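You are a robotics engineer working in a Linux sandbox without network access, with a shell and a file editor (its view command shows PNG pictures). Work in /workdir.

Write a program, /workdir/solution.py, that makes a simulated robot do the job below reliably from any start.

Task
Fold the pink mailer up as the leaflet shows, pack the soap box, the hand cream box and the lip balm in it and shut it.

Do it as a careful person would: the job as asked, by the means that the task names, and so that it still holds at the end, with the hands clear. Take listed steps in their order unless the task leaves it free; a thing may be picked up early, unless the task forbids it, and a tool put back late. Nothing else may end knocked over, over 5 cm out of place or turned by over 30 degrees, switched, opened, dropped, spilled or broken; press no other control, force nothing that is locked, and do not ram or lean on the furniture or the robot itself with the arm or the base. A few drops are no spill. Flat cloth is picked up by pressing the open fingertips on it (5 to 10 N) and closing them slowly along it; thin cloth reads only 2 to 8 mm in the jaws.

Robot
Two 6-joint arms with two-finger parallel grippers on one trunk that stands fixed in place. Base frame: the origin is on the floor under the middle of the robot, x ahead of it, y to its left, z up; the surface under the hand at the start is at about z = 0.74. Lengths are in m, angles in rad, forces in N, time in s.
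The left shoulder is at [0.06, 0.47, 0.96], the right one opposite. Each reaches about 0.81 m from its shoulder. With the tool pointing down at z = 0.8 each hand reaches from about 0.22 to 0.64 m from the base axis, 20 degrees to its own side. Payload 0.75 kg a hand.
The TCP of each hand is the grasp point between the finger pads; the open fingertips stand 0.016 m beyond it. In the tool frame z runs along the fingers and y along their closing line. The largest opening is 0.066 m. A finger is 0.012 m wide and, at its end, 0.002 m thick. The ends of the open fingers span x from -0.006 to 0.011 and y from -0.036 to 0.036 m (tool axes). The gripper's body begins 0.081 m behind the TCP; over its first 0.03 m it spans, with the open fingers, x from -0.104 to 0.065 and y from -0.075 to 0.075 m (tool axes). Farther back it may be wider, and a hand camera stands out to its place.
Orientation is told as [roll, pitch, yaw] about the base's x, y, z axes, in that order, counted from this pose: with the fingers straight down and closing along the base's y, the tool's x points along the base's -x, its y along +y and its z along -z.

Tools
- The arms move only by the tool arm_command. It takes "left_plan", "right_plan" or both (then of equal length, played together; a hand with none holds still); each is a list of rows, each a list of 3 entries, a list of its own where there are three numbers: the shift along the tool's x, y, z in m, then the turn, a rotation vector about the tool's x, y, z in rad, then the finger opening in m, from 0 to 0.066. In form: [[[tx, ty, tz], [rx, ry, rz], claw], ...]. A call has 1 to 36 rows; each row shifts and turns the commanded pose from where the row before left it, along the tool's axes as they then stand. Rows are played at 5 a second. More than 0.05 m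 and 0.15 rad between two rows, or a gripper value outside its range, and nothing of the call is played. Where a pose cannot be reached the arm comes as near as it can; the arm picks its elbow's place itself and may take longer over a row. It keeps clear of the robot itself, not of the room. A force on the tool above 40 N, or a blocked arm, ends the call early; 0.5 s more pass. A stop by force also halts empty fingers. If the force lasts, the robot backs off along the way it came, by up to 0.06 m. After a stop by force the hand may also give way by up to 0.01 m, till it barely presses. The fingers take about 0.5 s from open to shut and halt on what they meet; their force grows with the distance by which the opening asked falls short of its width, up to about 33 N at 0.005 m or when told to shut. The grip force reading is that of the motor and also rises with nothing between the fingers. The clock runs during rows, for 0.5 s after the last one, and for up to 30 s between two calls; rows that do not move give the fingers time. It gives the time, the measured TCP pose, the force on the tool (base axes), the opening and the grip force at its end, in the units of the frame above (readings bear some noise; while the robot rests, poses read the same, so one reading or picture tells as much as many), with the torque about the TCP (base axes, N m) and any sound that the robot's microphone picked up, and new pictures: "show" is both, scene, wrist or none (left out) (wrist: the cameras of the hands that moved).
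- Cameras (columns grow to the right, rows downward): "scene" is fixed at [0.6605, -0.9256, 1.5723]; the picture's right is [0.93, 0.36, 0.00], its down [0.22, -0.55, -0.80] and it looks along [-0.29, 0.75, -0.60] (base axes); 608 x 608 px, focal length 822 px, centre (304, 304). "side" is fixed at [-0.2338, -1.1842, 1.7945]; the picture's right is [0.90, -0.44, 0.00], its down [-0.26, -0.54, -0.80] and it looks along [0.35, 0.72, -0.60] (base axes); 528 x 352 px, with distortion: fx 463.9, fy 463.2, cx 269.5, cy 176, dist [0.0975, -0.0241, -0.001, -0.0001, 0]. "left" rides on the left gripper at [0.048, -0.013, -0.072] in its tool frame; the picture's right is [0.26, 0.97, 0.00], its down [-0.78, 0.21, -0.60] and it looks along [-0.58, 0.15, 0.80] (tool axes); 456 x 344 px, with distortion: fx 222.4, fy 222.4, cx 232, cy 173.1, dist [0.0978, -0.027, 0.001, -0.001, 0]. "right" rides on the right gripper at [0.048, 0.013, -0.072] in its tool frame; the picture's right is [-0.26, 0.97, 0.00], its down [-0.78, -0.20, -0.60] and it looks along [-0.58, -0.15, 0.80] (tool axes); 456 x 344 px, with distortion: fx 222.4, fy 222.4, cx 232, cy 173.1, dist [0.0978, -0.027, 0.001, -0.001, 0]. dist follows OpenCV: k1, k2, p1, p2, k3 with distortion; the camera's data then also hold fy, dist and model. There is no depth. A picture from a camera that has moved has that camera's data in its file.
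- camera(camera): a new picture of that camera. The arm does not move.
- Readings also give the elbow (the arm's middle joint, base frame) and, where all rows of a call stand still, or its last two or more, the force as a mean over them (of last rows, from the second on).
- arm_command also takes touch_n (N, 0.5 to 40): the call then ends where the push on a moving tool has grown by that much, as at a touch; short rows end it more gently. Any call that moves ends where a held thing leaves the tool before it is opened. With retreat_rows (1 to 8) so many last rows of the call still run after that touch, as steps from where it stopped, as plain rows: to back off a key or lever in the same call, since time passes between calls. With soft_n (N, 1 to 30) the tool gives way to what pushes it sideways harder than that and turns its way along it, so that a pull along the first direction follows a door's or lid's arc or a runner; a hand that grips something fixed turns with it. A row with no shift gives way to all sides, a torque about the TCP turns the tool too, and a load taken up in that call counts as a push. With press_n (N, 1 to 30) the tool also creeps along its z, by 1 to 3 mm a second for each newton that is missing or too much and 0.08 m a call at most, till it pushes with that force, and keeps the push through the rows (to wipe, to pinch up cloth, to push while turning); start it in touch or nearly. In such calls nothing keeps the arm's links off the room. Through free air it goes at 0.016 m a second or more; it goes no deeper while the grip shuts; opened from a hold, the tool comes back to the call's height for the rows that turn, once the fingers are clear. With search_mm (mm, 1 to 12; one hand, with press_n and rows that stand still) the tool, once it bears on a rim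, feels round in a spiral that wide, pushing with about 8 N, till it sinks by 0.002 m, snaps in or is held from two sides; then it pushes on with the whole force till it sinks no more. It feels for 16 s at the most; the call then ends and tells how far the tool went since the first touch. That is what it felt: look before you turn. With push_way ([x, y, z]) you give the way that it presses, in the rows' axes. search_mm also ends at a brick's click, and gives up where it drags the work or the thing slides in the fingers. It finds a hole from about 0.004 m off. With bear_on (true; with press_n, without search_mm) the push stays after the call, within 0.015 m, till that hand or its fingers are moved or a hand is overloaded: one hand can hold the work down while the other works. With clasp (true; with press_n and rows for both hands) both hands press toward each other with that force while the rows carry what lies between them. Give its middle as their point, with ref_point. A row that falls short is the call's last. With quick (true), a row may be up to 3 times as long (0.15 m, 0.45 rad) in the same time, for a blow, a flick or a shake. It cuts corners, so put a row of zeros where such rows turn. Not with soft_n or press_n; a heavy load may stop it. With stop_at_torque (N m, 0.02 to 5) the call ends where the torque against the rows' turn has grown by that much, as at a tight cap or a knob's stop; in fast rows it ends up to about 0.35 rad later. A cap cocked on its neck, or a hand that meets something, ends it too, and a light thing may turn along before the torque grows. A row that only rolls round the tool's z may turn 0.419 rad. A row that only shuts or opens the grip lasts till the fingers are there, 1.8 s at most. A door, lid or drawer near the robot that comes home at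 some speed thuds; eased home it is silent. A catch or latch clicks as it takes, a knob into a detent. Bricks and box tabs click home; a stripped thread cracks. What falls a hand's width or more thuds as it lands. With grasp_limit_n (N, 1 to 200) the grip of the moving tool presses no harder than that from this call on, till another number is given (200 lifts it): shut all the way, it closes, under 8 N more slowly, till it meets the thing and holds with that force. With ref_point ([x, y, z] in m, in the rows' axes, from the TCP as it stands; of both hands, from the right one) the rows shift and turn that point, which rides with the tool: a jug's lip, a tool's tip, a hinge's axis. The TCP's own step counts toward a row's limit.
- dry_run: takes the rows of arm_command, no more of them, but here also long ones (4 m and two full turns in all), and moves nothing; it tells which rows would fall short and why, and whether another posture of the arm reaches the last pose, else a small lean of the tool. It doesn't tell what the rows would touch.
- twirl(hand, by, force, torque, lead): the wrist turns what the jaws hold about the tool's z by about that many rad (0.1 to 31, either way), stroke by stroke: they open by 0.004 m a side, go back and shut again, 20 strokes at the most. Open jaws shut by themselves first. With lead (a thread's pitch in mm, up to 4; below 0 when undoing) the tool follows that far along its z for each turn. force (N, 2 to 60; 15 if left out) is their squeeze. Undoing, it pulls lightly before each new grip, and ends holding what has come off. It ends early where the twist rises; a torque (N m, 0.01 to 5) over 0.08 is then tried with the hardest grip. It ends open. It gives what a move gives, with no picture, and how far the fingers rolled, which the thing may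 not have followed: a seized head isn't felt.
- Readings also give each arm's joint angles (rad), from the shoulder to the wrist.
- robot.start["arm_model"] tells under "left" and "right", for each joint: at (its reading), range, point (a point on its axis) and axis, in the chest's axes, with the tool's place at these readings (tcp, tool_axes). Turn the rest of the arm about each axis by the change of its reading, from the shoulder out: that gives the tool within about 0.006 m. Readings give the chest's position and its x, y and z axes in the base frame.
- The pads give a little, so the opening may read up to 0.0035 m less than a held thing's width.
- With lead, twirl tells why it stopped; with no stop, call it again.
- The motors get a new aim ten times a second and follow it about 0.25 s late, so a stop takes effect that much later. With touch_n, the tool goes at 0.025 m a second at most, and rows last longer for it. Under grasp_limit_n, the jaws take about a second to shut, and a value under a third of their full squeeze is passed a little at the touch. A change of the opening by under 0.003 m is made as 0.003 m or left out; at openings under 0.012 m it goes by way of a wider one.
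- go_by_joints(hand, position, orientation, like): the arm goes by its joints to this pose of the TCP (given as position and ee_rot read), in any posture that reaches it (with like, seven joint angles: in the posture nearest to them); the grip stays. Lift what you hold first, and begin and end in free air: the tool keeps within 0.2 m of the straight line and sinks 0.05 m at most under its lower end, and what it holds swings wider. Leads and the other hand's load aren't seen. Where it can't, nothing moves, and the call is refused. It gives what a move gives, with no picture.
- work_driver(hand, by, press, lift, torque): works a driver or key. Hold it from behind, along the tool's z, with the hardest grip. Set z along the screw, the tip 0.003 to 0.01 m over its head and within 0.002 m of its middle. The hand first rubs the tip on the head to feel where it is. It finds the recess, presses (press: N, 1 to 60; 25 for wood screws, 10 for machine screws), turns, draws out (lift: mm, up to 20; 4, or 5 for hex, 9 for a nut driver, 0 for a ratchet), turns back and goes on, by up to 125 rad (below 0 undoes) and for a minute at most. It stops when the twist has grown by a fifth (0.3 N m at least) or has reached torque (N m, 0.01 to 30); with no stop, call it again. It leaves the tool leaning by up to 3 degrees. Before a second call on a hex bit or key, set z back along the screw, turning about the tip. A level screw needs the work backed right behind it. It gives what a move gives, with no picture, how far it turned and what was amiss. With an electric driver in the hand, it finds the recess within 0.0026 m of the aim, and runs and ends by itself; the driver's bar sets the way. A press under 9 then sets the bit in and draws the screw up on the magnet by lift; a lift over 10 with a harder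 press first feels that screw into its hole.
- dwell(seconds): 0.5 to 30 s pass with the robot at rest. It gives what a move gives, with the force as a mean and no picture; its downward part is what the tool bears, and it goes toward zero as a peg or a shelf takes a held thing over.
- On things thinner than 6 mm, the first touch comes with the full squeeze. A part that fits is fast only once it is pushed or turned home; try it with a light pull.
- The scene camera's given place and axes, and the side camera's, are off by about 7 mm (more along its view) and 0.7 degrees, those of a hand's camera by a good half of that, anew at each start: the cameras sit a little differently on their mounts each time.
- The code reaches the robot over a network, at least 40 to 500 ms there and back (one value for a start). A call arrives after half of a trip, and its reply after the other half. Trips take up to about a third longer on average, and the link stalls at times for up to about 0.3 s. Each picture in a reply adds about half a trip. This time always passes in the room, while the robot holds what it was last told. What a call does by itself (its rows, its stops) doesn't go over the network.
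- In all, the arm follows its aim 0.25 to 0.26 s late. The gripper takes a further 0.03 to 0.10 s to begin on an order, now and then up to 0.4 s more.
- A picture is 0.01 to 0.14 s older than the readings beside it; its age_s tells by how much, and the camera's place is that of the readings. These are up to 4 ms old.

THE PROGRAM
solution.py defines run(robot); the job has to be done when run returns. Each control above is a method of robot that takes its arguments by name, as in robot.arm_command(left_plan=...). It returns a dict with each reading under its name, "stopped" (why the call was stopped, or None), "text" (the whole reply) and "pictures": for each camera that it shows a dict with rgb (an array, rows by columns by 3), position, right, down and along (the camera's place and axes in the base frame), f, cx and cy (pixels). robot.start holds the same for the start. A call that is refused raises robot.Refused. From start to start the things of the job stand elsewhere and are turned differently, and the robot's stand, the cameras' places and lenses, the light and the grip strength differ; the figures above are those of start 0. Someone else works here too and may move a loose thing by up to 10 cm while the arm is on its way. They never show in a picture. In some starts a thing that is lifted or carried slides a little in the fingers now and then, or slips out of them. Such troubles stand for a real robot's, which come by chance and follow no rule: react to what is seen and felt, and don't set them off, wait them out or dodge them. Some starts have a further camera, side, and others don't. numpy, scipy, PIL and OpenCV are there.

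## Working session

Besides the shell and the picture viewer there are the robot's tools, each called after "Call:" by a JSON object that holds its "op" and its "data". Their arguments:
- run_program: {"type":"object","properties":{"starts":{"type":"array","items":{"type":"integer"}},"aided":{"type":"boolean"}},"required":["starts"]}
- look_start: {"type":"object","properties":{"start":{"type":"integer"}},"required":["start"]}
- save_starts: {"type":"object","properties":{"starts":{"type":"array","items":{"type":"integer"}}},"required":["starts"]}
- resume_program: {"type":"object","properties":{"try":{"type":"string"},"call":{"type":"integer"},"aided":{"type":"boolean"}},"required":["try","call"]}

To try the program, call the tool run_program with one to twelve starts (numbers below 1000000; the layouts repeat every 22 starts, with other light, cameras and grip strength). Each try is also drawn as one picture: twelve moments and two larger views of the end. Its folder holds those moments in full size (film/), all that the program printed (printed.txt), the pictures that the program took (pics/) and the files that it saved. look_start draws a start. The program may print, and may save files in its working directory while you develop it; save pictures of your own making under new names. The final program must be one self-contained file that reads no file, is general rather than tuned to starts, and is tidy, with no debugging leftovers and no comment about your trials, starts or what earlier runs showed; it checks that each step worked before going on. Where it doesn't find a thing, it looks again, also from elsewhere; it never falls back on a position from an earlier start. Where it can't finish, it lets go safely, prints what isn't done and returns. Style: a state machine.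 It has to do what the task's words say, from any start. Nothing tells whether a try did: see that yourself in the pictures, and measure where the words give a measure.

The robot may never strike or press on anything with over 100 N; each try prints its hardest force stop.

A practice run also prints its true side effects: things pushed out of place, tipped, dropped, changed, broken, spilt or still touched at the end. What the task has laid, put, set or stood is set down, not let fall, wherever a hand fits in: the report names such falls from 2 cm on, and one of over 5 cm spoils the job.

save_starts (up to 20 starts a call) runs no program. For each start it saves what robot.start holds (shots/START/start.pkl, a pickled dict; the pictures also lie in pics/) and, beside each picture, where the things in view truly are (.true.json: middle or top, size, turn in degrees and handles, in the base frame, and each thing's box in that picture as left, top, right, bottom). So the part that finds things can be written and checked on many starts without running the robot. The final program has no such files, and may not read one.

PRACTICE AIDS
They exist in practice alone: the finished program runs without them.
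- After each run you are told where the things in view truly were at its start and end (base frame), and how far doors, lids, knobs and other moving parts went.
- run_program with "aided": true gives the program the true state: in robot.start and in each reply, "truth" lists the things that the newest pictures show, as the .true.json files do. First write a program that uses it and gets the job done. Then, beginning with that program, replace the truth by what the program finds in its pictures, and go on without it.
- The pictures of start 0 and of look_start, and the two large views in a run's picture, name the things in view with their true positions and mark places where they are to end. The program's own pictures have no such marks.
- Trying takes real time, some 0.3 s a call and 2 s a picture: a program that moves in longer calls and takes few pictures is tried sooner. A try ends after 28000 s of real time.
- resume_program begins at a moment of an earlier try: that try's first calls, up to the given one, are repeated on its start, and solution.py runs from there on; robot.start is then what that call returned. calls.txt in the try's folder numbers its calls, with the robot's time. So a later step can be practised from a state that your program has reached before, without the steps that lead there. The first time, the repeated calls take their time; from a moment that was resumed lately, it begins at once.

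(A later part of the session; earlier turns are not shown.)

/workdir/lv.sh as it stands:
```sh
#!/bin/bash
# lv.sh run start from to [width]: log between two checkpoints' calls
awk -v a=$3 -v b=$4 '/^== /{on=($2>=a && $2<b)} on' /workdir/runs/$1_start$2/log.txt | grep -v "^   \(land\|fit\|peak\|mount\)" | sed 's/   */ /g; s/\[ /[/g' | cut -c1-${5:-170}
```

```bash
cd /workdir && cat src/d_arm.py
```

```text
# ---------------------------------------------------------------- the arms

OPEN = 0.066
FINGERTIP = vec(0.004, 0, 0.016)
JOINTS = [0, 1, 3, 4, 5, 6]
STIFFNESS = vec(90, 230, 250, 45, 85, 15)
# Boxes in the tool's frame (mm): rail, camera, bracket and wrist; then a finger's sections (x range, thickness, z range).
BODY = [(-32, 25, 0, 75, -95, -66), (25, 65, 0, 35, -110, -60), (-104, -32, 0, 22, -130, -92), (-35, 35, 0, 35, -230, -95)]
FINGER = [(-7, 12, 7, 2, 16), (-14, 15, 12, -12, 2), (-21, 19, 18, -27, -12), (-28, 22, 24, -66, -27)]


def tool_axes(toward_wrist, closing):
    """The tool's axes, from the direction of the wrist as seen from the fingertips and the rough closing line."""
    z = -unit(toward_wrist)
    x = unit(np.cross(closing, z))
    return np.column_stack([x, np.cross(z, x), z])


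class Aim(NamedTuple):
    """A true pose of a hand, told by a fingertip: that on the tool's +y or -y side, or (0) the point between them.

    push is the force (N, base axes) that the fingertip is to exert there.
    """
    point: np.ndarray
    axes: np.ndarray
    gap: float
    finger: int = 0
    push: np.ndarray = vec(0, 0, 0)

    @property
    def tcp(self):
        return self.point - self.axes @ (FINGERTIP + (0, self.finger * self.gap / 2, 0))

    def told_by(self, finger):
        return self._replace(point=self.point + self.axes[:, 1] * (finger - self.finger) * self.gap / 2, finger=finger)

    def shifted(self, shift):
        return self._replace(point=self.point + shift)

    def drawn_back(self, distance):
        return self.shifted(-distance * self.axes[:, 2])

    def relaxed(self):
        return self._replace(push=vec(0, 0, 0))

    def toward(self, other, share):
        start = self.told_by(other.finger)
        return Aim(start.point + (other.point - start.point) * share,
                   turn(rotvec_of(other.axes @ start.axes.T) * share) @ start.axes,
                   start.gap + (other.gap - start.gap) * share, other.finger,
                   start.push + (other.push - start.push) * share)

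    def clearance(self, points):
        """How far (m) the gripper with its cameras and the wrist stand from the nearest of the points."""
        fingers = [(x0, x1, self.gap * 500, self.gap * 500 + thick, z0, z1) for x0, x1, thick, z0, z1 in FINGER]
        boxes = np.array(BODY + fingers).reshape(-1, 3, 2) / 1000
        near = (points[np.linalg.norm(points - self.tcp, axis=1) < 0.28] - self.tcp) @ self.axes
        near[:, 1] = np.abs(near[:, 1])
        beyond = np.maximum(boxes[:, None, :, 0] - near, near - boxes[:, None, :, 1])
        return np.linalg.norm(np.maximum(beyond, 0), axis=2).min(initial=0.1)


class Arm:
    """One arm: its kinematics, the errors of its readings, and the lead that makes up for its joints' friction."""

    def __init__(self, hand, start):
        self.hand, self.side = hand, SIDE[hand]
        model = start['arm_model'][hand]
        chest, frame = np.array(start['chest position']), np.array(start['chest axes'])
        self.rest = np.array(model['at'])[JOINTS]
        self.limits = np.array(model['range'])[JOINTS].T
        self.pivots = chest + np.array(model['point'])[JOINTS] @ frame
        self.hinges = np.array([unit(axis) for axis in np.array(model['axis'])[JOINTS] @ frame])
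        self.rest_tcp = chest + np.array(model['tcp']) @ frame
        self.rest_axes = Rotation.from_matrix((np.array(model['tool_axes']) @ frame).T).as_matrix()
        self.offsets, self.calibrated, self.mount = np.zeros(6), np.zeros(6), np.zeros(6)
        self.band, self.sag = np.radians([0.3, 0.6, 0.5, 0.35, 0.3, 0.4]), np.zeros(6)
        self.note(start)
        self.sent = self.joints
        self.halt(self.gap)

    def note(self, reply):
        self.joints = np.array(reply[f'{self.hand}_joint angles'])[JOINTS]
        self.gap = float(np.clip(reply[f'{self.hand}_finger_gap'], 0, OPEN))
        self.force = np.array(reply[f'{self.hand}_wrist_force'])

    def halt(self, gap):
        """Takes the pose that is read for the one that is wanted."""
        self.wanted = self.joints.copy()
        self.drift, self.trim, self.load = np.zeros(6), np.zeros(6), np.zeros(6)
        self.aim = self.where()._replace(gap=gap)

    def set_offsets(self, offsets):
        """Takes new errors for the joints' readings; the hand stays where it is."""
        self.offsets = offsets
        self.aim = self.pose_at(self.wanted, self.aim.gap).told_by(self.aim.finger)._replace(push=self.aim.push)

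    def forward(self, joints):
        """The TCP's place and axes, and their Jacobian."""
        R, t, hinges, pivots = np.eye(3), np.zeros(3), [], []
        for hinge, pivot, angle in zip(self.hinges, self.pivots, joints - self.rest):
            hinges.append(R @ hinge)
            pivots.append(R @ pivot + t)
            step = turn(hinges[-1] * angle)
            R, t = step @ R, step @ (t - pivots[-1]) + pivots[-1]
        tcp = R @ self.rest_tcp + t
        return tcp, R @ self.rest_axes, np.hstack([np.cross(hinges, tcp - np.array(pivots)), hinges]).T

    def inverse(self, aim, joints):
        """The readings, near the given ones, at which the hand truly stands at the aim, or as near as it comes."""
        low, high = self.limits + vec(0.05, -0.05)[:, None]
        low[2] = 0.3
        for _ in range(12):
            tcp, axes, jacobian = self.forward(joints + self.offsets)
            scale = vec(1, 1, 1, 0.1, 0.1, 0.1)
            miss, jacobian = np.r_[aim.tcp - tcp, rotvec_of(aim.axes @ axes.T)] * scale, jacobian * scale[:, None]
            if np.linalg.norm(miss) < 1e-4:
                break
            step = np.linalg.solve(jacobian.T @ jacobian + 2e-5 * np.eye(6), jacobian.T @ miss)
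            if joints[2] + step[2] < low[2]:
                jacobian[:, 2] = 0
                step = np.linalg.solve(jacobian.T @ jacobian + 2e-4 * np.eye(6), jacobian.T @ miss)
            joints = np.clip(joints + step, low, high)
        return joints

    def pose_at(self, joints, gap):
        tcp, axes, _ = self.forward(joints + self.offsets)
        return Aim(tcp + axes @ FINGERTIP, axes, gap)

    def miss(self, aim, joints):
        """How far (m) the hand stands from the aim at these readings; a turn counts as its arc at 0.1 m."""
        pose = self.pose_at(joints, aim.gap)
        return np.linalg.norm(pose.tcp - aim.tcp) + 0.1 * np.linalg.norm(rotvec_of(pose.axes @ aim.axes.T))

    def posture(self, aim):
        """The readings that reach the aim with the wrist bent the usual way."""
        found = []
        for roll in 0, -2, 2:
            joints = np.r_[self.rest[:5], roll]
            start = self.pose_at(joints, aim.gap)
            for share in np.linspace(0.2, 1, 5):
                joints = self.inverse(start.toward(aim, share), joints)
            if joints[4] < 0:
                joints[3:] = joints[3] - np.copysign(np.pi, joints[3]), -joints[4], joints[5] - np.copysign(np.pi, joints[5])
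                joints = self.inverse(aim, joints)
            found.append(joints)
            if self.miss(aim, joints) < 0.001:
                break
        return min(found, key=lambda joints: self.miss(aim, joints))

    def reaches(self, aim):
        """Whether the hand gets to the aim with play to spare in its joints."""
        joints = self.posture(aim)
        return self.miss(aim, joints) < 0.001 and joints[2] > 0.5 and joints[4] > 0.25 and abs(joints[5]) < 2.9

    def route(self, aims):
        """Fills in aims between the given ones where the hand has to turn far, so that its wrist can follow."""
        last, joints, out = self.aim, self.wanted, []
        for aim in aims:
            goal = self.posture(aim)
            count = int(np.abs(goal - joints)[3:].max() / 0.4) + 1
            for share in np.linspace(0, 1, count + 1)[1:-1]:
                out.append(last.told_by(0).toward(aim.told_by(0), share)._replace(
                    axes=self.forward(joints + (goal - joints) * share + self.offsets)[1]))
            out.append(aim)
            last, joints = aim, goal
        return out

    def where(self, finger=0):
        """Where the hand truly is."""
        return self.pose_at(self.joints, self.gap).told_by(finger)

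    def lag(self):
        """From the hand to its aim."""
        return self.aim.tcp - self.where().tcp

    def command(self, aim):
        """Carries the command on to the aim; gives the joint angles and the opening to ask for."""
        joints = self.inverse(aim, self.wanted)
        load = self.forward(joints)[2].T @ np.r_[aim.push, np.cross(aim.point - aim.tcp, aim.push)] / STIFFNESS
        self.drift = np.clip(self.drift + (joints + load - self.wanted - self.load) / np.radians(0.15), -1, 1)
        self.trim *= np.exp(-np.abs(joints - self.wanted) / 0.05)
        self.aim, self.wanted, self.load = aim, joints, load
        return joints + load + self.sag + self.band * self.drift + self.trim, float(np.clip(aim.gap, 0, OPEN))

    def row(self, joints):
        """The shift and the turn from the last command to these joint angles."""
        before, axes, _ = self.forward(self.sent)
        after, new_axes, _ = self.forward(joints)
        return (after - before) @ axes, rotvec_of(axes.T @ new_axes)

    def learn_friction(self):
        """After a move through free air: how far the joints trail."""
        miss = np.clip(self.wanted + self.trim - self.joints, -0.01, 0.01) * (np.abs(self.drift) > 0.99)
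        self.sag += 0.1 * miss
        self.band = np.clip(self.band + 0.15 * miss * self.drift, 0.002, 0.03)

    def correct(self):
        """Sets the next row to take up what is left between the hand and its aim."""
        miss = self.wanted - self.joints
        way = np.where(np.abs(miss) > np.radians(0.06), np.sign(miss), 0)
        self.trim += np.where(way * self.drift > 0.99, miss, 0)
        self.drift = np.where(way != 0, way, self.drift)


class Mishap(Exception):
    """A step did not go as planned."""


class Hands:
    """Moves the two arms along straight lines between aims."""

    def __init__(self, robot):
        self.robot = robot
        self.left, self.right = Arm('left', robot.start), Arm('right', robot.start)
        self.reply = robot.start
        self.clicks = 0
        self.loaded = None      # the arm that holds an item

    def other(self, arm):
        return self.right if arm is self.left else self.left

    def note(self, reply):
        self.reply = reply
        self.clicks += reply['text'].count('click')
        self.left.note(reply)
        self.right.note(reply)

    @staticmethod
    def add_rows(rows, commands):
        """Adds the row, or as many as its length needs, that takes each arm to its command; with each, its start and end."""
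        steps = [arm.row(joints) for arm, (joints, _) in commands.items()]
        count = 1 + int(max(max(np.linalg.norm(shift) / 0.045, np.linalg.norm(turned) / 0.135) for shift, turned in steps))
        for arm, (joints, gap) in commands.items():
            for between in np.linspace(arm.sent, joints, count + 1)[1:]:
                shift, turned = arm.row(between)
                rows[arm].append(([shift.tolist(), turned.tolist(), gap], arm.sent, between))
                arm.sent = between

    def play(self, paths, step=0.03, rest=0, **options):
        """Takes each arm through its aims, side by side, by at most step (m) a row; rest rows stand still.

        The move goes on if card slips out from between the fingers, or if an aim is only just out of reach.
        """
        stages = [dict(zip(paths, aims)) for aims in zip(*paths.values())]
        rows, beginnings = {arm: [] for arm in paths}, []
        for stage in stages:
            beginnings.append(len(next(iter(rows.values()))))
            starts = {arm: arm.aim.told_by(aim.finger) for arm, aim in stage.items()}
            count = int(np.ceil(max(max(np.linalg.norm(aim.point - starts[arm].point) / step,
                                        np.linalg.norm(aim.tcp - starts[arm].tcp) / 0.033,
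                                        np.linalg.norm(aim.push - starts[arm].push) / 6,
                                        np.linalg.norm(rotvec_of(aim.axes.T @ starts[arm].axes)) / 0.1, 1)
                                    for arm, aim in stage.items()) - 1e-6))
            for i in range(1, count + 1):
                self.add_rows(rows, {arm: arm.command(starts[arm].toward(aim, i / count)) for arm, aim in stage.items()})
        for arm, plan in rows.items():
            plan += [([[0, 0, 0], [0, 0, 0], plan[-1][0][2]], arm.sent, arm.sent)] * rest
        length = len(next(iter(rows.values())))
        for first in range(0, length, 36):
            plans = {f'{arm.hand}_plan': [row for row, _, _ in plan[first:first + 36]] for arm, plan in rows.items()}
            now = {name: value for name, value in options.items() if name != 'show' or first + 36 >= length}
            self.note(self.robot.arm_command(**plans, **now))
            stop, short = self.reply['stopped'], re.search(r'(\w+) hand out of reach.*?short by ([\d.]+) m', self.reply['text'])
            if not stop and not short:
                continue
            number = re.search(r'row (\d+)', stop or short[0])
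            row = min(first + (int(number[1]) if number else 36), length) - 1
            stage = np.searchsorted(beginnings, row, side='right') - 1
            if stop:
                idle = {arm: [arm.aim] * len(stages) for arm in (self.left, self.right) if arm not in paths}
                for arm in self.left, self.right:
                    arm.sent = arm.joints
                    arm.halt(arm.aim.gap if arm in idle else arm.gap if arm.gap > 0.004 else 0)
                if 'left the tool' not in stop:
                    raise Mishap(stop)
                if self.loaded:
                    self.loaded = None
                    raise Mishap('an item slipped out of the fingers')
                return self.play({arm: aims[stage:] for arm, aims in (paths | idle).items()}, step, rest, **options)
            for arm, plan in rows.items():
                (shift, _, gap), before, after = plan[row]
                arm.sent = after + (before - after) * min(1, (arm.hand == short[1]) * float(short[2]) / (np.linalg.norm(shift) + 1e-6))
                arm.halt(gap)
            if any(np.linalg.norm(arm.aim.tcp - aim.tcp) > 0.02 for arm, aim in stages[stage].items()):
                raise Mishap('a hand cannot get there')
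            if stages[stage + 1:]:
                self.play({arm: aims[stage + 1:] for arm, aims in paths.items()}, step, rest, **options)
            return

    def go(self, arm, *aims, **options):
        self.play({arm: aims}, **options)

    def travel(self, arm, *aims, **options):
        """A move that ends in free air."""
        self.go(arm, *arm.route(aims), **options)
        arm.learn_friction()

    def travel_both(self, aims):
        routes = {arm: arm.route([aim]) for arm, aim in aims.items()}
        length = max(map(len, routes.values()))
        self.play({arm: route + route[-1:] * (length - len(route)) for arm, route in routes.items()})

    def settle(self, arm, tolerance=0.002):
        """Brings a hand in free air to within the tolerance of its aim."""
        force = arm.force
        for _ in range(4):
            if np.linalg.norm(arm.lag()) < tolerance or np.linalg.norm(arm.force - force) > 10 or np.linalg.norm(arm.force) > 18:
                break
            arm.correct()
            self.go(arm, arm.aim)

    def wait(self, seconds):
        self.note(self.robot.dwell(seconds=seconds))
```

```bash
cd /workdir && ./lv.sh 083 29 690 760 200; echo ------; ./lv.sh 083 36 672 740 200
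```

```text
== 690 shut the lid (0) t=1245
 #694 SEEN 0.391 0.018 -0 share 0.94 n 647 err -5 2 -0|
 borne 22 [0.4 1. 1. ] [0.3 -0.4 27.8]
 #703 SEEN 0.391 0.016 -0 share 0.87 n 739 err -5 0 -0| lid 35/39
#706 pinched l tip [-39.9 40.7 188.8] lag [-0.4 1.3 -3.7] F [-1.1 3.3 1.4] gap 2.0
#707 tuck l tip [-56.5 40.9 115.6] lag [-4.4 1. -4.9] F [-2.7 0.8 1.1] gap 2.2
 #715 SEEN 0.392 0.016 -1 share 0.98 n 732 err -5 0 0| tuck 51/47
#726 tuck in l tip [-59.5 26.6 69.8] lag [9.9 -0.9 13.9] F [-3.2 0.2 -0.8] gap 44.7
 #728 T: ([0.397, 0.015, 0.741], -1, 0) R.top 95, R.lid wing 88, R.outer 90, R.inner 85, tuck flap 66, R.front ear 90, lid 81, front 91, L.lid wing 89, L.top 88, L.inner 91
#730 lid l tip [-10.2 30.4 68.1] lag [0.7 -0.6 0.5] F [4.5 -5.4 11. ] gap 66.0
 #740 SEEN 0.394 0.016 -1 share 0.93 n 1439 err -4 1 -0| lid 66/67 tuck 48/47
== 740 fold the lid's wings in (1) t=1363
 #746 SEEN 0.393 0.016 -2 share 1.00 n 1494 err -5 1 -1| L.wing 83/88 R.wing 91/88
== 746 shut the lid (1) t=1370
 #750 SEEN 0.393 0.017 -1 share 0.97 n 664 err -5 2 -0| L.wing 83/88
 borne 22 [-0.5 2.2 0.2] [1.7 1.8 25.9]
 #759 SEEN 0.393 0.016 -1 share 0.80 n 599 err -5 1 -0| lid 65/66 L.wing 83/88
#762 pinched l tip [-84.9 39.4 88.1] lag [-1.9 2.6 -1.1] F [-0.2 1.1 0.1] gap 2.1
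#763 tuck l tip [-56.1 38.6 114. ] lag [-4.9 3.3 -3.2] F [-0.2 -5.6 -1.1] gap 2.5
 #771 SEEN 0.398 0.013 -4 share 0.99 n 733 err -5 0 0| lid 45/47 tuck 52/47
#778 tuck in l tip [-59.5 27.9 69.4] lag [9.2 -2. 15.8] F [-3.5 0.2 -1.6] gap 45.6
 #780 T: ([0.404, 0.012, 0.741], -4, 0) R.top 95, R.lid wing 88, R.outer 90, R.inner 85, tuck flap 63, R.front ear 90, lid 82, front 91, L.top 88, L.lid wing 89, L.inner 91
#782 lid l tip [-10.2 31. 69.1] lag [0.5 1. -0.6] F [2.6 -4.1 13. ] gap 66.0
 #792 SEEN 0.400 0.013 -5 share 0.98 n 1582 err -4 1 -1| lid 66/67 tuck 48/46 L.wing 83/88
------
== 672 shut the lid (0) t=1174
 #676 SEEN 0.397 0.026 2 share 0.97 n 773 err 2 -2 -0| lid 29/36 L.wing 81/87 R.outer 95/90 R.wing 97/87
 borne 22 [-0.1 5.4 0.6] [2.6 2.3 25.7]
 #689 SEEN 0.397 0.026 1 share 0.78 n 793 err 2 -3 -1| lid 28/36 L.wing 81/87 R.outer 95/90 R.wing 97/87
#692 pinched l tip [-35. 40. 194.6] lag [-0.2 2. -3.6] F [-1.4 2.3 2.3] gap 2.0
#693 tuck l tip [-58.6 43.5 113.5] lag [-7.8 -1.6 -8.7] F [-7.4 10.1 4.9] gap 2.2
 #701 SEEN 0.399 0.021 1 share 0.84 n 780 err 2 -4 0| back 96/90 lid 35/44 tuck 53/47 L.wing 81/88 R.outer 95/90 R.wing 97/88
#709 tuck in l tip [-53.2 18.4 85.8] lag [0.1 6.4 -20.8] F [-6.6 5. 27. ] gap 46.2
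 #711 T: ([0.398, 0.024, 0.741], 1, 0) R.top 94, R.lid wing 88, tuck flap 99, R.outer 90, R.inner 86, lid 62, R.front ear 90, L.lid wing 88, front 91, L.top 93, L.inner 86, L.outer 90, back 89
#713 lid l tip [-14.7 29.4 66.2] lag [1.3 -2.6 -1. ] F [5.4 -6.3 8.5] gap 66.0
 #723 SEEN 0.401 0.021 0 share 0.88 n 1059 err 2 -3 -1| lid 64/67 tuck 53/51 L.wing 81/88 R.outer 95/90 R.wing 97/88
== 723 fold the lid's wings in (1) t=1294
 #729 SEEN 0.401 0.021 1 share 0.85 n 1015 err 2 -3 -0| lid 63/67 L.wing 77/88 R.outer 95/90 R.wing 90/88
== 729 shut the lid (1) t=1300
 #733 SEEN 0.401 0.022 0 share 1.04 n 690 err 2 -2 -1| L.wing 77/88 R.outer 95/90
 borne 22 [0.2 -1.8 1.5] [0.4 0. 21.7]
 #744 SEEN 0.401 0.021 0 share 0.96 n 764 err 2 -3 -1| L.wing 77/88 R.outer 95/90
#747 pinched l tip [-90.5 37.2 85. ] lag [1.6 4.8 -5.2] F [0.8 0.4 -1.2] gap 2.0
#748 tuck l tip [-66.3 34.8 110.8] lag [-0.4 7.2 -6.2] F [-1.3 -5.2 -1.3] gap 2.5
 #756 SEEN 0.405 0.018 -2 share 0.94 n 877 err 1 -4 -0| lid 41/48 tuck 53/45 L.wing 77/88 R.outer 95/90 R.top 90/95 R.inner 90/85 R.wing 90/96
#764 tuck in l tip [-55.6 20.2 67.2] lag [2.8 5. -6.4] F [-6.8 4.3 22.2] gap 44.8
 #766 T: ([0.408, 0.02, 0.741], -4, 0) R.top 95, R.lid wing 111, tuck flap 80, R.outer 89, R.inner 84, R.front ear 90, lid 80, front 91, L.lid wing 89, L.top 93, L.outer 90, back 88
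#768 lid l tip [-7. 23.2 78.4] lag [0.8 -0.9 -1.8] F [1.6 -2.5 6.2] gap 66.0
 #778 SEEN 0.413 0.016 -5 share 0.85 n 977 err 2 -4 -1| back 96/90 lid 60/64 tuck 60/56 L.wing 77/88 R.outer 95/90 R.inner 90/85
```

```bash
cd /workdir && for d in runs/081_start* runs/083_start*; do echo $d; awk '/^== .*shut the lid/{on=1} on' $d/log.txt | grep -A1 -B1 "tuck in" | sed 's/   */ /g; s/\[ /[/g' | sed -E 's/.*T: .*(tuck flap [0-9]+).*( lid [0-9]+).*/     \1 \2/; s/.*T: .*( lid [0-9]+).*(tuck flap [0-9]+).*/     \2 \1/; s/SEEN.*err/err/' | cut -c1-130 | grep -v '^--'; done
```

```text
runs/081_start0
 #758 err 2 -1 -0| lid 41/43 tuck 48/46 R.top 90/95 R.inner 90/85
#767 tuck in l tip [-54.3 27.8 69.3] lag [5.8 -2. 12.2] F [-1. 0.9 -1.1] gap 43.9
     tuck flap 97  lid 80
runs/081_start13
 #708 err 6 2 -0| lid 44/46 tuck 48/46
#717 tuck in l tip [-53.3 30. 69.6] lag [3.6 -4.3 13.1] F [-0.2 0.3 -1.5] gap 44.0
     tuck flap 97  lid 81
runs/081_start18
 #844 err 0 3 -0| lid 45/43 tuck 51/46 L.wing 82/88
#852 tuck in l tip [-47.8 29.8 76. ] lag [2.2 -4.1 12.6] F [-0.1 -0.4 -1.5] gap 43.8
     tuck flap 99  lid 78
runs/081_start20
 #786 err -2 2 0| lid 40/42 tuck 52/47 L.wing 78/88 R.wing 94/88
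#795 tuck in l tip [-51.6 28.1 71.9] lag [3.1 -2.4 13.4] F [-0.7 -0.4 -1.6] gap 44.1
     tuck flap 98  lid 80
runs/081_start21
 #768 err 5 1 -0| lid 42/44 tuck 53/49 R.inner 90/85
#777 tuck in l tip [-52.5 30.7 69.7] lag [2.7 -5. 12.9] F [-0.3 -0.5 -1.4] gap 45.0
     tuck flap 98  lid 79
runs/081_start3
 #707 err 0 -1 -1| tuck 50/47
#716 tuck in l tip [-53.5 28.8 70.6] lag [5.3 -3.1 13.8] F [-1.3 0. -1.6] gap 43.5
     tuck flap 97  lid 81
runs/081_start5
 #741 err -8 4 0| lid 38/38 tuck 50/47 R.wing 81/87
#748 tuck in l tip [-49.5 28.3 73.7] lag [4. -2.5 11.6] F [-0.5 0.7 -1.5] gap 44.1
     tuck flap 100  lid 75
runs/081_start6
 #787 err 2 1 -0| lid 38/41 tuck 49/46 R.inner 90/85
#793 tuck in l tip [-55.3 25.2 68.3] lag [5.1 0.5 9.4] F [-1.8 -0.2 0. ] gap 45.9
     tuck flap 99  lid 78
runs/083_start23
 #725 err -3 2 0| lid 40/41 tuck 47/45 R.inner 90/84
#732 tuck in l tip [-50.8 30.2 71.7] lag [2. -4.5 14. ] F [-0.1 -0.2 -1.3] gap 45.2
     tuck flap 99  lid 78
runs/083_start26
runs/083_start29
 #715 err -5 0 0| tuck 51/47
#726 tuck in l tip [-59.5 26.6 69.8] lag [9.9 -0.9 13.9] F [-3.2 0.2 -0.8] gap 44.7
     tuck flap 66  lid 81
 #771 err -5 0 0| lid 45/47 tuck 52/47
#778 tuck in l tip [-59.5 27.9 69.4] lag [9.2 -2. 15.8] F [-3.5 0.2 -1.6] gap 45.6
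     tuck flap 63  lid 82
 #826 err -5 -0 0| lid 45/47 tuck 51/47
#836 tuck in l tip [-60.2 26.2 71.7] lag [10.2 -0.4 13.6] F [-1.7 0.7 -0.8] gap 45.1
     tuck flap 58  lid 82
runs/083_start30
 #766 err -0 -1 -0| lid 42/43 tuck 48/45
#772 tuck in l tip [-53.3 28.4 69. ] lag [4.7 -2.6 12.9] F [0.4 -1. -2.2] gap 43.8
     tuck flap 95  lid 83
runs/083_start31
 #794 err -3 -4 0| lid 44/44 tuck 49/47
#806 tuck in l tip [-52. 28.1 72.7] lag [4.8 -2.2 16. ] F [-1.1 -0.2 -1.8] gap 45.0
     tuck flap 100  lid 76
runs/083_start32
 #806 err -1 -0 0| lid 38/34 tuck 51/48 R.inner 90/84
#810 tuck in l tip [-45.3 23.2 76. ] lag [1.1 2.2 2.4] F [-2.3 -1.8 6.7] gap 46.0
     tuck flap 112  lid 71
runs/083_start33
 #790 err 2 -2 0| lid 41/45 tuck 52/47 L.wing 96/88
#799 tuck in l tip [-54.9 28.6 66.5] lag [4. -2.9 13.3] F [-0.8 -0.8 -1. ] gap 45.1
     tuck flap 97  lid 80
runs/083_start34
 #769 err -1 -1 -1| lid 40/40 tuck 50/46 R.inner 90/84
#776 tuck in l tip [-51.6 29.5 71.7] lag [3.6 -3.7 13.8] F [-0.8 -0.4 -1.2] gap 46.2
     tuck flap 99  lid 78
runs/083_start36
 #701 err 2 -4 0| back 96/90 lid 35/44 tuck 53/47 L.wing 81/88 R.outer 95/90 R.wing 97/88
#709 tuck in l tip [-53.2 18.4 85.8] lag [0.1 6.4 -20.8] F [-6.6 5. 27. ] gap 46.2
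     tuck flap 99  lid 62
 #756 err 1 -4 -0| lid 41/48 tuck 53/45 L.wing 77/88 R.outer 95/90 R.top 90/95 R.inner 90/85 R.wing 90/96
#764 tuck in l tip [-55.6 20.2 67.2] lag [2.8 5. -6.4] F [-6.8 4.3 22.2] gap 44.8
     tuck flap 80  lid 80
 #813 err 2 -3 0| lid 44/50 tuck 52/45 L.wing 77/88 R.outer 95/90
#817 tuck in l tip [-49.5 21.7 87. ] lag [-3.6 2.9 -22.2] F [-6.4 8.4 26.9] gap 46.5
     tuck flap 97  lid 65
runs/083_start37
 #769 err 0 0 1| lid 44/43 tuck 47/47
#773 tuck in l tip [-51. 23.7 71.3] lag [3.7 1.7 2.5] F [-1.9 -2.6 6.1] gap 45.5
     tuck flap 101  lid 76
runs/083_start39
 #816 err -2 -3 0| lid 44/44 tuck 50/48
#823 tuck in l tip [-52.2 27.4 73. ] lag [6. -1.7 13.1] F [-0.4 -1. -0.1] gap 44.2
     tuck flap 100  lid 75
runs/083_start41
 #698 err -1 -0 -0| lid 40/42 tuck 50/46
#706 tuck in l tip [-55.6 27.1 68.2] lag [5.8 -1.4 14.7] F [-0.9 -1.6 -1.5] gap 45.0
     tuck flap 96  lid 82
```

```bash
cd /workdir && cat src/b_model.py | head -110
```

```text
# ---------------------------------------------------------------- shapes
# Mailer frame: origin on the table under the middle of the base, u toward the
# lid, v to the left, w up. Outlines and places in this frame are in mm.

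CARD = 3.0
HALF_DEPTH, HALF_WIDTH, HEIGHT = 56.5, 98.3, 63.0


class Plate:
    """A prism: its outline, points along the rims of both faces with the rims' directions, and points all over it (m)."""

    def __init__(self, outline, thickness):
        self.outline = np.array([(u, v, 0) for u, v in outline]) / 1000
        self.half = vec(0, 0, thickness / 2000)
        points, ways = [], []
        for a, b in zip(self.outline, np.roll(self.outline, -1, axis=0)):
            count = max(1, round(np.linalg.norm(b - a) / 0.004))
            points += [a + (b - a) * (i + 0.5) / count for i in range(count)]
            ways += [unit(b - a)] * count
        self.rim, self.ways = np.vstack([points + self.half, points - self.half]), np.vstack([ways, ways])
        contour = self.outline[:, :2].astype(np.float32)
        u, v = (np.arange(low + 0.003, high, 0.012) for low, high in zip(contour.min(0), contour.max(0)))
        self.face = np.array([(a, b, 0) for a in u for b in v if cv2.pointPolygonTest(contour, (a, b), False) > 0])


def mirrored(half):
    return half + [(u, -v) for u, v in half[::-1]]


def make_panels():
    """name: (parent, point on the hinge, hinge axis, plate), all on the flat blank"""
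    panels = {
        'base': (None, (0, 0), (1, 0), mirrored([(-56.5, 98.3), (56.5, 98.3)])),
        'front': ('base', (-56.5, 0), (0, 1), mirrored([(-109, 3), (-112, 8), (-119, 10), (-119, 95), (-56.5, 95)])),
        'back': ('base', (56.5, 0), (0, -1), mirrored([(56.5, 95), (119.4, 95)])),
        'lid': ('back', (119.4, 0), (0, -1), mirrored([(119.4, 87.5), (229.1, 87.5)])),
        'tuck': ('lid', (229.1, 0), (0, -1), mirrored([(229.1, 86), (266, 86), (273, 84.6), (279, 80.7),
                                                      (283, 75), (284.5, 68)])),
    }
    ear = [(60, 95), (60, 142), (63, 145), (103, 145), (116, 122), (118, 95)]
    sides = {
        'front ear': ('front', 95, [(-u, v) for u, v in ear]),
        'back ear': ('back', 95, ear),
        'outer': ('base', 98.3, [(-56.5, 98.3), (-56.5, 161.3), (56.5, 161.3), (56.5, 98.3)]),
        'top': ('{} outer', 161.3, [(-53, 161.3), (-53, 168.3), (53, 168.3), (53, 161.3)]),
        'inner': ('{} top', 168.3, [(-53, 168.3), (-50.5, 229), (-39, 229), (-38, 232), (-22, 232), (-21, 229),
                                    (21, 229), (22, 232), (38, 232), (39, 229), (50.5, 229), (53, 168.3)]),
        'wing': ('lid', 87.5, [(121, 87.5), (123, 98), (131, 111), (145, 124), (170, 140), (199, 141), (220, 87.5)]),
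    }
    for hand, s in SIDE.items():
        for name, (parent, v0, outline) in sides.items():
            panels[f'{hand} {name}'] = (parent.format(hand), (0, s * v0), (s, 0), [(u, s * v) for u, v in outline])
    return {name: (parent, vec(*point, 0) / 1000, vec(*axis, 0), Plate(outline, CARD))
            for name, (parent, point, axis, outline) in panels.items()}


PANELS = make_panels()


class Mailer:
    """Where the mailer lies (x, y in m, yaw in degrees) and how far each crease is folded (degrees)."""
    name = 'mailer'

    def __init__(self, x, y, yaw, folds=None):
        self.x, self.y, self.yaw = x, y, yaw
        self.folds = dict.fromkeys(PANELS, 0.0) | (folds or {})
        self.origin, self.axes = vec(x, y, TABLE), rz(yaw)

    def moved(self, x, y, yaw):
        return Mailer(self.x + x, self.y + y, self.yaw + yaw, self.folds)

    def folded(self, folds):
        return Mailer(self.x, self.y, self.yaw, self.folds | folds)

    def point(self, u, v, w):
        return self.origin + self.axes @ vec(u, v, w) / 1000

    def local(self, point):
        return (point - self.origin) @ self.axes * 1000

    def frames(self):
        """For each panel (R, t), which carry its place on the flat blank into the base frame."""
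        out = {'base': (self.axes, self.point(0, 0, CARD / 2))}
        for name, (parent, point, axis, _) in PANELS.items():
            if parent:
                R, t = out[parent]
                fold = turn(axis * np.radians(self.folds[name]))
                out[name] = R @ fold, t + R @ (point - fold @ point)
        return out

    def plates(self):
        return [(PANELS[name][3], R, t) for name, (R, t) in self.frames().items()]


def oblong(length, width):
    return mirrored([(-length / 2, width / 2), (length / 2, width / 2)])


SHAPES = {'soap box': Plate(oblong(68, 44), 17), 'hand cream box': Plate(oblong(95, 28), 17),
          'lip balm': Plate([(21 * np.cos(a), 21 * np.sin(a)) for a in np.radians(range(0, 360, 15))], 16)}


class Item(NamedTuple):
    """One of the things to pack; its first axis runs along its length."""
    name: str
    centre: np.ndarray
    axes: np.ndarray

    @classmethod
    def lying(cls, name, x, y, yaw, floor=0.0):
```

```bash
cd /workdir && ./lv.sh 083 26 490 646 190 | grep -v borne
```

```text
== 490 lock the right wall (0) t=901
 #500 SEEN 0.420 0.019 2 share 0.88 n 732 err 0 -0 -0| R.outer 21/? R.inner 0/10
505 raised [78.7 72.5 35.6 89.9 87.8] roll 108.1 gap 47.9 grip 0.1 F [-2.9 -1.9 2.2] tip [34.4 -63. 71.7]
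 #511 SEEN 0.420 0.017 1 share 0.92 n 679 err -1 -4 -1| R.outer 85/77 R.top 60/76
518 rolled [90.4 71.4 78.3 nan 87.8] roll 149.7 gap 28.4 grip 2.1 F [-0.6 -5.2 4. ] tip [39.1 -93.5 42.8]
521 low [89.1 78.2 81.5 nan 87.9] roll 159.7 gap 29.0 grip 1.7 F [-2.5 -3.2 2.8] tip [42.7 -93.3 21.8]
524 shut [90. 69.4 110.6 nan 88. ] roll 180.0 gap 8.3 grip 17.8 F [2.1 5.7 -1.2] tip [40.3 -87.9 22.5]
529 pressed 0 [90. 79.9 100.5 nan 88.3] roll 180.4 gap 8.6 grip 18.5 F [1.2 -0.1 25.2] tip [39.9 -87.5 20.5]
536 pressed 0.013 [90.4 79.4 100.9 89.9 89.2] roll 180.3 gap 13.5 grip 3.5 F [3.8 -0.4 24.7] tip [37.7 -90.4 16.1]
543 pressed 0 [90.4 78.8 101.5 89.9 89.3] roll 180.3 gap 8.9 grip 9.3 F [3.9 0.6 23.8] tip [38.9 -87.5 16.8]
550 pressed 0.016 [89.8 78.4 100.9 90.1 89.3] roll 179.3 gap 15.5 grip 0.4 F [1.3 -1.5 34.2] tip [37.8 -90.7 15.2]
557 pressed 0 [90.4 78.6 101.7 89.9 89.4] roll 180.3 gap 8.9 grip 8.8 F [0.1 -1.9 31.3] tip [37.9 -88. 16.1]
 #569 SEEN 0.420 0.018 1 share 0.89 n 1052 err 1 -3 0| back 94/? lid -14/-10 R.outer 93/90 R.top 90/78 R.inner 90/101
== 569 lock the right wall (1) t=1010
 #579 SEEN 0.420 0.018 1 share 0.96 n 663 err -0 -2 -0| R.outer 91/? R.top 90/78
583 raised [89.7 78.1 101.1 90. 89.4] roll 179.2 gap 44.9 grip 0.1 F [-2.8 -7.4 2.7] tip [42.1 -111.8 41.2]
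 #589 SEEN 0.420 0.018 -0 share 0.93 n 647 err 1 -3 -1| R.top 60/78 R.inner 35/101
595 rolled [89.7 78.1 101.1 90. 89.4] roll 179.2 gap 31.7 grip 0.2 F [-1.1 -1.4 1.3] tip [33.7 -91.6 39.5]
598 low [89.7 78.1 101.1 90. 89.4] roll 179.2 gap 29.0 grip 0.1 F [-1.6 -1.5 1.5] tip [40. -91. 21.2]
601 shut [89.7 78.8 101.6 nan 89.4] roll 180.4 gap 8.3 grip 32.9 F [1.3 5.3 0.8] tip [38.3 -84.7 18.8]
606 pressed 0 [90.3 83.4 97. nan 89.4] roll 180.4 gap 9.2 grip 7.0 F [0.3 -0.1 31.9] tip [38.1 -84.2 14.1]
613 pressed 0.013 [90.4 88.8 91.6 nan 89.4] roll 180.4 gap 13.9 grip 0.9 F [0.3 -0.6 31.1] tip [37.1 -87.3 12.7]
620 pressed 0 [90.3 88.9 91.6 nan 89.5] roll 180.5 gap 8.9 grip 9.1 F [1.6 0.8 25.2] tip [33.4 -85.2 14. ]
627 pressed 0.016 [90.4 89.1 91.3 nan 89.5] roll 180.4 gap 16.2 grip 2.5 F [-0.4 -4.6 33.5] tip [35.9 -87.8 13.1]
634 pressed 0 [90.4 88.9 91.6 nan 89.5] roll 180.5 gap 8.9 grip 9.6 F [-0.5 -3.1 26.7] tip [33.2 -85.2 13.8]
 #646 SEEN 0.417 0.021 1 share 0.88 n 1073 err -1 -3 -0| back 89/? lid -7/-10 R.outer 91/90 R.top 90/88 R.inner 90/91
```

```bash
cd /workdir && grep -n "click\|sound" runs/083_start26/log.txt | head; for d in runs/081_start* runs/083_start*; do echo -n "$d: "; grep -A1 "click" $d/log.txt | sed 's/   */ /g; s/\[ /[/g' | grep -v '^--' | sed -E 's/.*! //; s/ roll.*//' | tr '\n' '|' | cut -c1-230; echo; done; ls runs/083_start26; sed -n 522,532p runs/083_start26/calls.txt | cut -c1-200
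```

```text
160:  #472 ! heard: click, click
runs/081_start0: heard: click, click|478 pressed 0 [89.7 81.7 98.6 nan 89.6]|heard: click, click|532 pressed 0 [89.7 81. 99.4 89.1 89.1]|

runs/081_start13: heard: click, click|465 pressed 0 [90.4 89.2 91.2 88.1 87.8]|heard: click, click|520 pressed 0 [90.1 80.6 99.7 88.7 88.5]|

runs/081_start18: heard: click, click|566 pressed 0 [90.4 80.3 100. nan 87.5]|heard: click, click|620 pressed 0 [89.7 82.4 97.9 90. 89.3]|

runs/081_start20: heard: click, click|502 pressed 0 [89.9 80.4 100. nan 87.1]|heard: click, click|558 pressed 0 [90.4 82.3 98.1 89. 88.9]|

runs/081_start21: heard: click, click|538 pressed 0 [89.6 83.1 97.3 nan 86.5]|heard: click, click|591 pressed 0 [89.9 81.9 98.5 89.2 89.2]|

runs/081_start3: heard: click, click|456 pressed 0 [90.1 89.5 90.9 nan 86.4]|heard: click, click|507 pressed 0 [90.4 80.3 100. 88.7 88.6]|

runs/081_start5: heard: click, click|501 pressed 0 [90.4 89.5 90.9 87.8 87.6]|heard: click, click|555 pressed 0 [90. 81. 99.4 88.7 88.9]|

runs/081_start6: heard: click, click|514 pressed 0 [90.1 90.3 90.2 nan nan]|heard: click, click|569 pressed 0 [90.4 81.8 98.5 89.2 89.2]|

runs/083_start23: heard: click, click|476 pressed 0 [89.6 87. 93.4 nan 85.9]|heard: click, click|529 pressed 0 [90.3 81.5 98.9 88.1 88.7]|

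runs/083_start26: heard: click, click|476 pressed 0 [90.2 88.7 91.7 nan 87.4]|

runs/083_start29: heard: click, click|459 pressed 0 [90.3 89.5 91. nan 87.7]|heard: click, click|516 pressed 0 [89.7 80.6 99.7 88.6 88.8]|

runs/083_start30: heard: click, click|532 pressed 0 [90.4 89.5 90.9 88.2 86.2]|heard: click, click|583 pressed 0 [90.1 81.1 99.3 88.3 88.6]|

runs/083_start31: heard: click, click|531 pressed 0 [89.7 81.7 98.7 nan nan]|heard: click, click|583 pressed 0 [90.4 81.7 98.7 90.4 89.1]|

runs/083_start32: heard: click, click|497 pressed 0 [89.8 80.6 99.8 nan 86.3]|heard: click, click|577 pressed 0 [90.1 84.5 95.9 89.3 89.3]|

runs/083_start33: heard: click, click|550 pressed 0 [90.4 81.2 99.1 nan 86.2]|heard: click, click|604 pressed 0 [89.7 80.9 99.5 88.3 88.6]|

runs/083_start34: heard: click, click|527 pressed 0 [89.7 81.4 99. 87.4 86.2]|heard: click, click|581 pressed 0 [90.3 81.7 98.7 89.1 89.1]|

runs/083_start36: heard: click, click|443 pressed 0 [90.4 89.9 90.6 nan 85.5]|heard: click, click|497 pressed 0 [89.8 80.8 99.6 89.6 88.2]|

runs/083_start37: heard: click, click|431 pressed 0 [89.7 81. 99.3 nan 86.9]|heard: click, click|545 pressed 0.013 [89.8 81.8 97.5 88.6 89. ]|

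runs/083_start39: heard: click, click|438 pressed 0 [90.3 79.7 100.6 nan nan]|heard: click, click|492 pressed 0 [90.2 89.2 91.3 88.7 88.4]|

runs/083_start41: heard: click, click|456 pressed 0 [90.1 86.9 93.5 nan nan]|heard: click, click|507 pressed 0 [90.2 80.4 100. nan 88.5]|

calls.txt
ck_0.pkl
ck_150.pkl
ck_184.pkl
ck_223.pkl
ck_24.pkl
ck_268.pkl
ck_313.pkl
ck_354.pkl
ck_40.pkl
ck_400.pkl
ck_431.pkl
ck_490.pkl
ck_569.pkl
ck_646.pkl
ck_66.pkl
ck_727.pkl
ck_98.pkl
film
film.png
log.txt
pics
printed.txt
scan_040.pkl
seen_072_left.jpg
seen_072_right.jpg
seen_072_scene.jpg
seen_072_side.jpg
seen_098_left.jpg
seen_098_right.jpg
seen_098_scene.jpg
seen_098_side.jpg
seen_111_left.jpg
seen_111_scene.jpg
seen_111_side.jpg
seen_127_left.jpg
seen_127_scene.jpg
seen_127_side.jpg
seen_142_left.jpg
seen_142_scene.jpg
seen_142_side.jpg
seen_150_left.jpg
seen_150_right.jpg
seen_150_scene.jpg
seen_150_side.jpg
seen_159_left.jpg
seen_159_scene.jpg
seen_159_side.jpg
seen_184_left.jpg
seen_184_right.jpg
seen_184_scene.jpg
seen_184_side.jpg
seen_192_left.jpg
seen_192_scene.jpg
seen_192_side.jpg
seen_223_left.jpg
seen_223_right.jpg
seen_223_scene.jpg
seen_223_side.jpg
seen_232_right.jpg
seen_232_scene.jpg
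seen_232_side.jpg
seen_268_left.jpg
seen_268_right.jpg
seen_268_scene.jpg
seen_268_side.jpg
seen_284_left.jpg
seen_284_scene.jpg
seen_284_side.jpg
seen_313_left.jpg
seen_313_right.jpg
seen_313_scene.jpg
seen_313_side.jpg
seen_327_right.jpg
seen_327_scene.jpg
seen_327_side.jpg
seen_354_left.jpg
seen_354_right.jpg
seen_354_scene.jpg
seen_354_side.jpg
seen_365_right.jpg
seen_365_scene.jpg
seen_365_side.jpg
seen_380_right.jpg
seen_380_scene.jpg
seen_380_side.jpg
seen_393_right.jpg
seen_393_scene.jpg
seen_393_side.jpg
seen_400_left.jpg
seen_400_right.jpg
seen_400_scene.jpg
seen_400_side.jpg
seen_408_left.jpg
seen_408_scene.jpg
seen_408_side.jpg
seen_424_left.jpg
seen_424_scene.jpg
seen_424_side.jpg
seen_431_left.jpg
seen_431_right.jpg
seen_431_scene.jpg
seen_431_side.jpg
seen_442_left.jpg
seen_442_scene.jpg
seen_442_side.jpg
seen_457_left.jpg
seen_457_right.jpg
seen_457_scene.jpg
seen_457_side.jpg
seen_462_left.jpg
seen_462_right.jpg
seen_462_scene.jpg
seen_462_side.jpg
seen_490_left.jpg
seen_490_right.jpg
seen_490_scene.jpg
seen_490_side.jpg
seen_500_right.jpg
seen_500_scene.jpg
seen_500_side.jpg
seen_511_left.jpg
seen_511_scene.jpg
seen_511_side.jpg
seen_569_left.jpg
seen_569_right.jpg
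seen_569_scene.jpg
seen_569_side.jpg
seen_579_right.jpg
seen_579_scene.jpg
seen_579_side.jpg
seen_589_left.jpg
seen_589_scene.jpg
seen_589_side.jpg
seen_646_left.jpg
seen_646_right.jpg
seen_646_scene.jpg
seen_646_side.jpg
seen_658_right.jpg
seen_658_scene.jpg
seen_658_side.jpg
seen_670_left.jpg
seen_670_scene.jpg
seen_670_side.jpg
seen_727_left.jpg
seen_727_right.jpg
seen_727_scene.jpg
seen_727_side.jpg
solution.py
views_072.pkl
views_098.pkl
views_111.pkl
views_127.pkl
views_142.pkl
views_150.pkl
views_159.pkl
views_184.pkl
views_192.pkl
views_223.pkl
views_232.pkl
views_268.pkl
views_284.pkl
views_313.pkl
views_327.pkl
views_354.pkl
views_365.pkl
views_380.pkl
views_393.pkl
views_400.pkl
views_408.pkl
views_424.pkl
views_431.pkl
views_442.pkl
views_457.pkl
views_462.pkl
views_490.pkl
views_500.pkl
views_511.pkl
views_569.pkl
views_579.pkl
views_589.pkl
views_646.pkl
views_658.pkl
views_670.pkl
views_727.pkl
522 955.6 s arm_command
523 955.8 s camera
524 956.0 s camera
525 957.8 s arm_command
526 958.9 s arm_command
527 960.0 s arm_command
528 960.2 s camera
529 960.5 s camera
530 962.6 s arm_command
531 963.9 s arm_command
532 965.6 s arm_command
```

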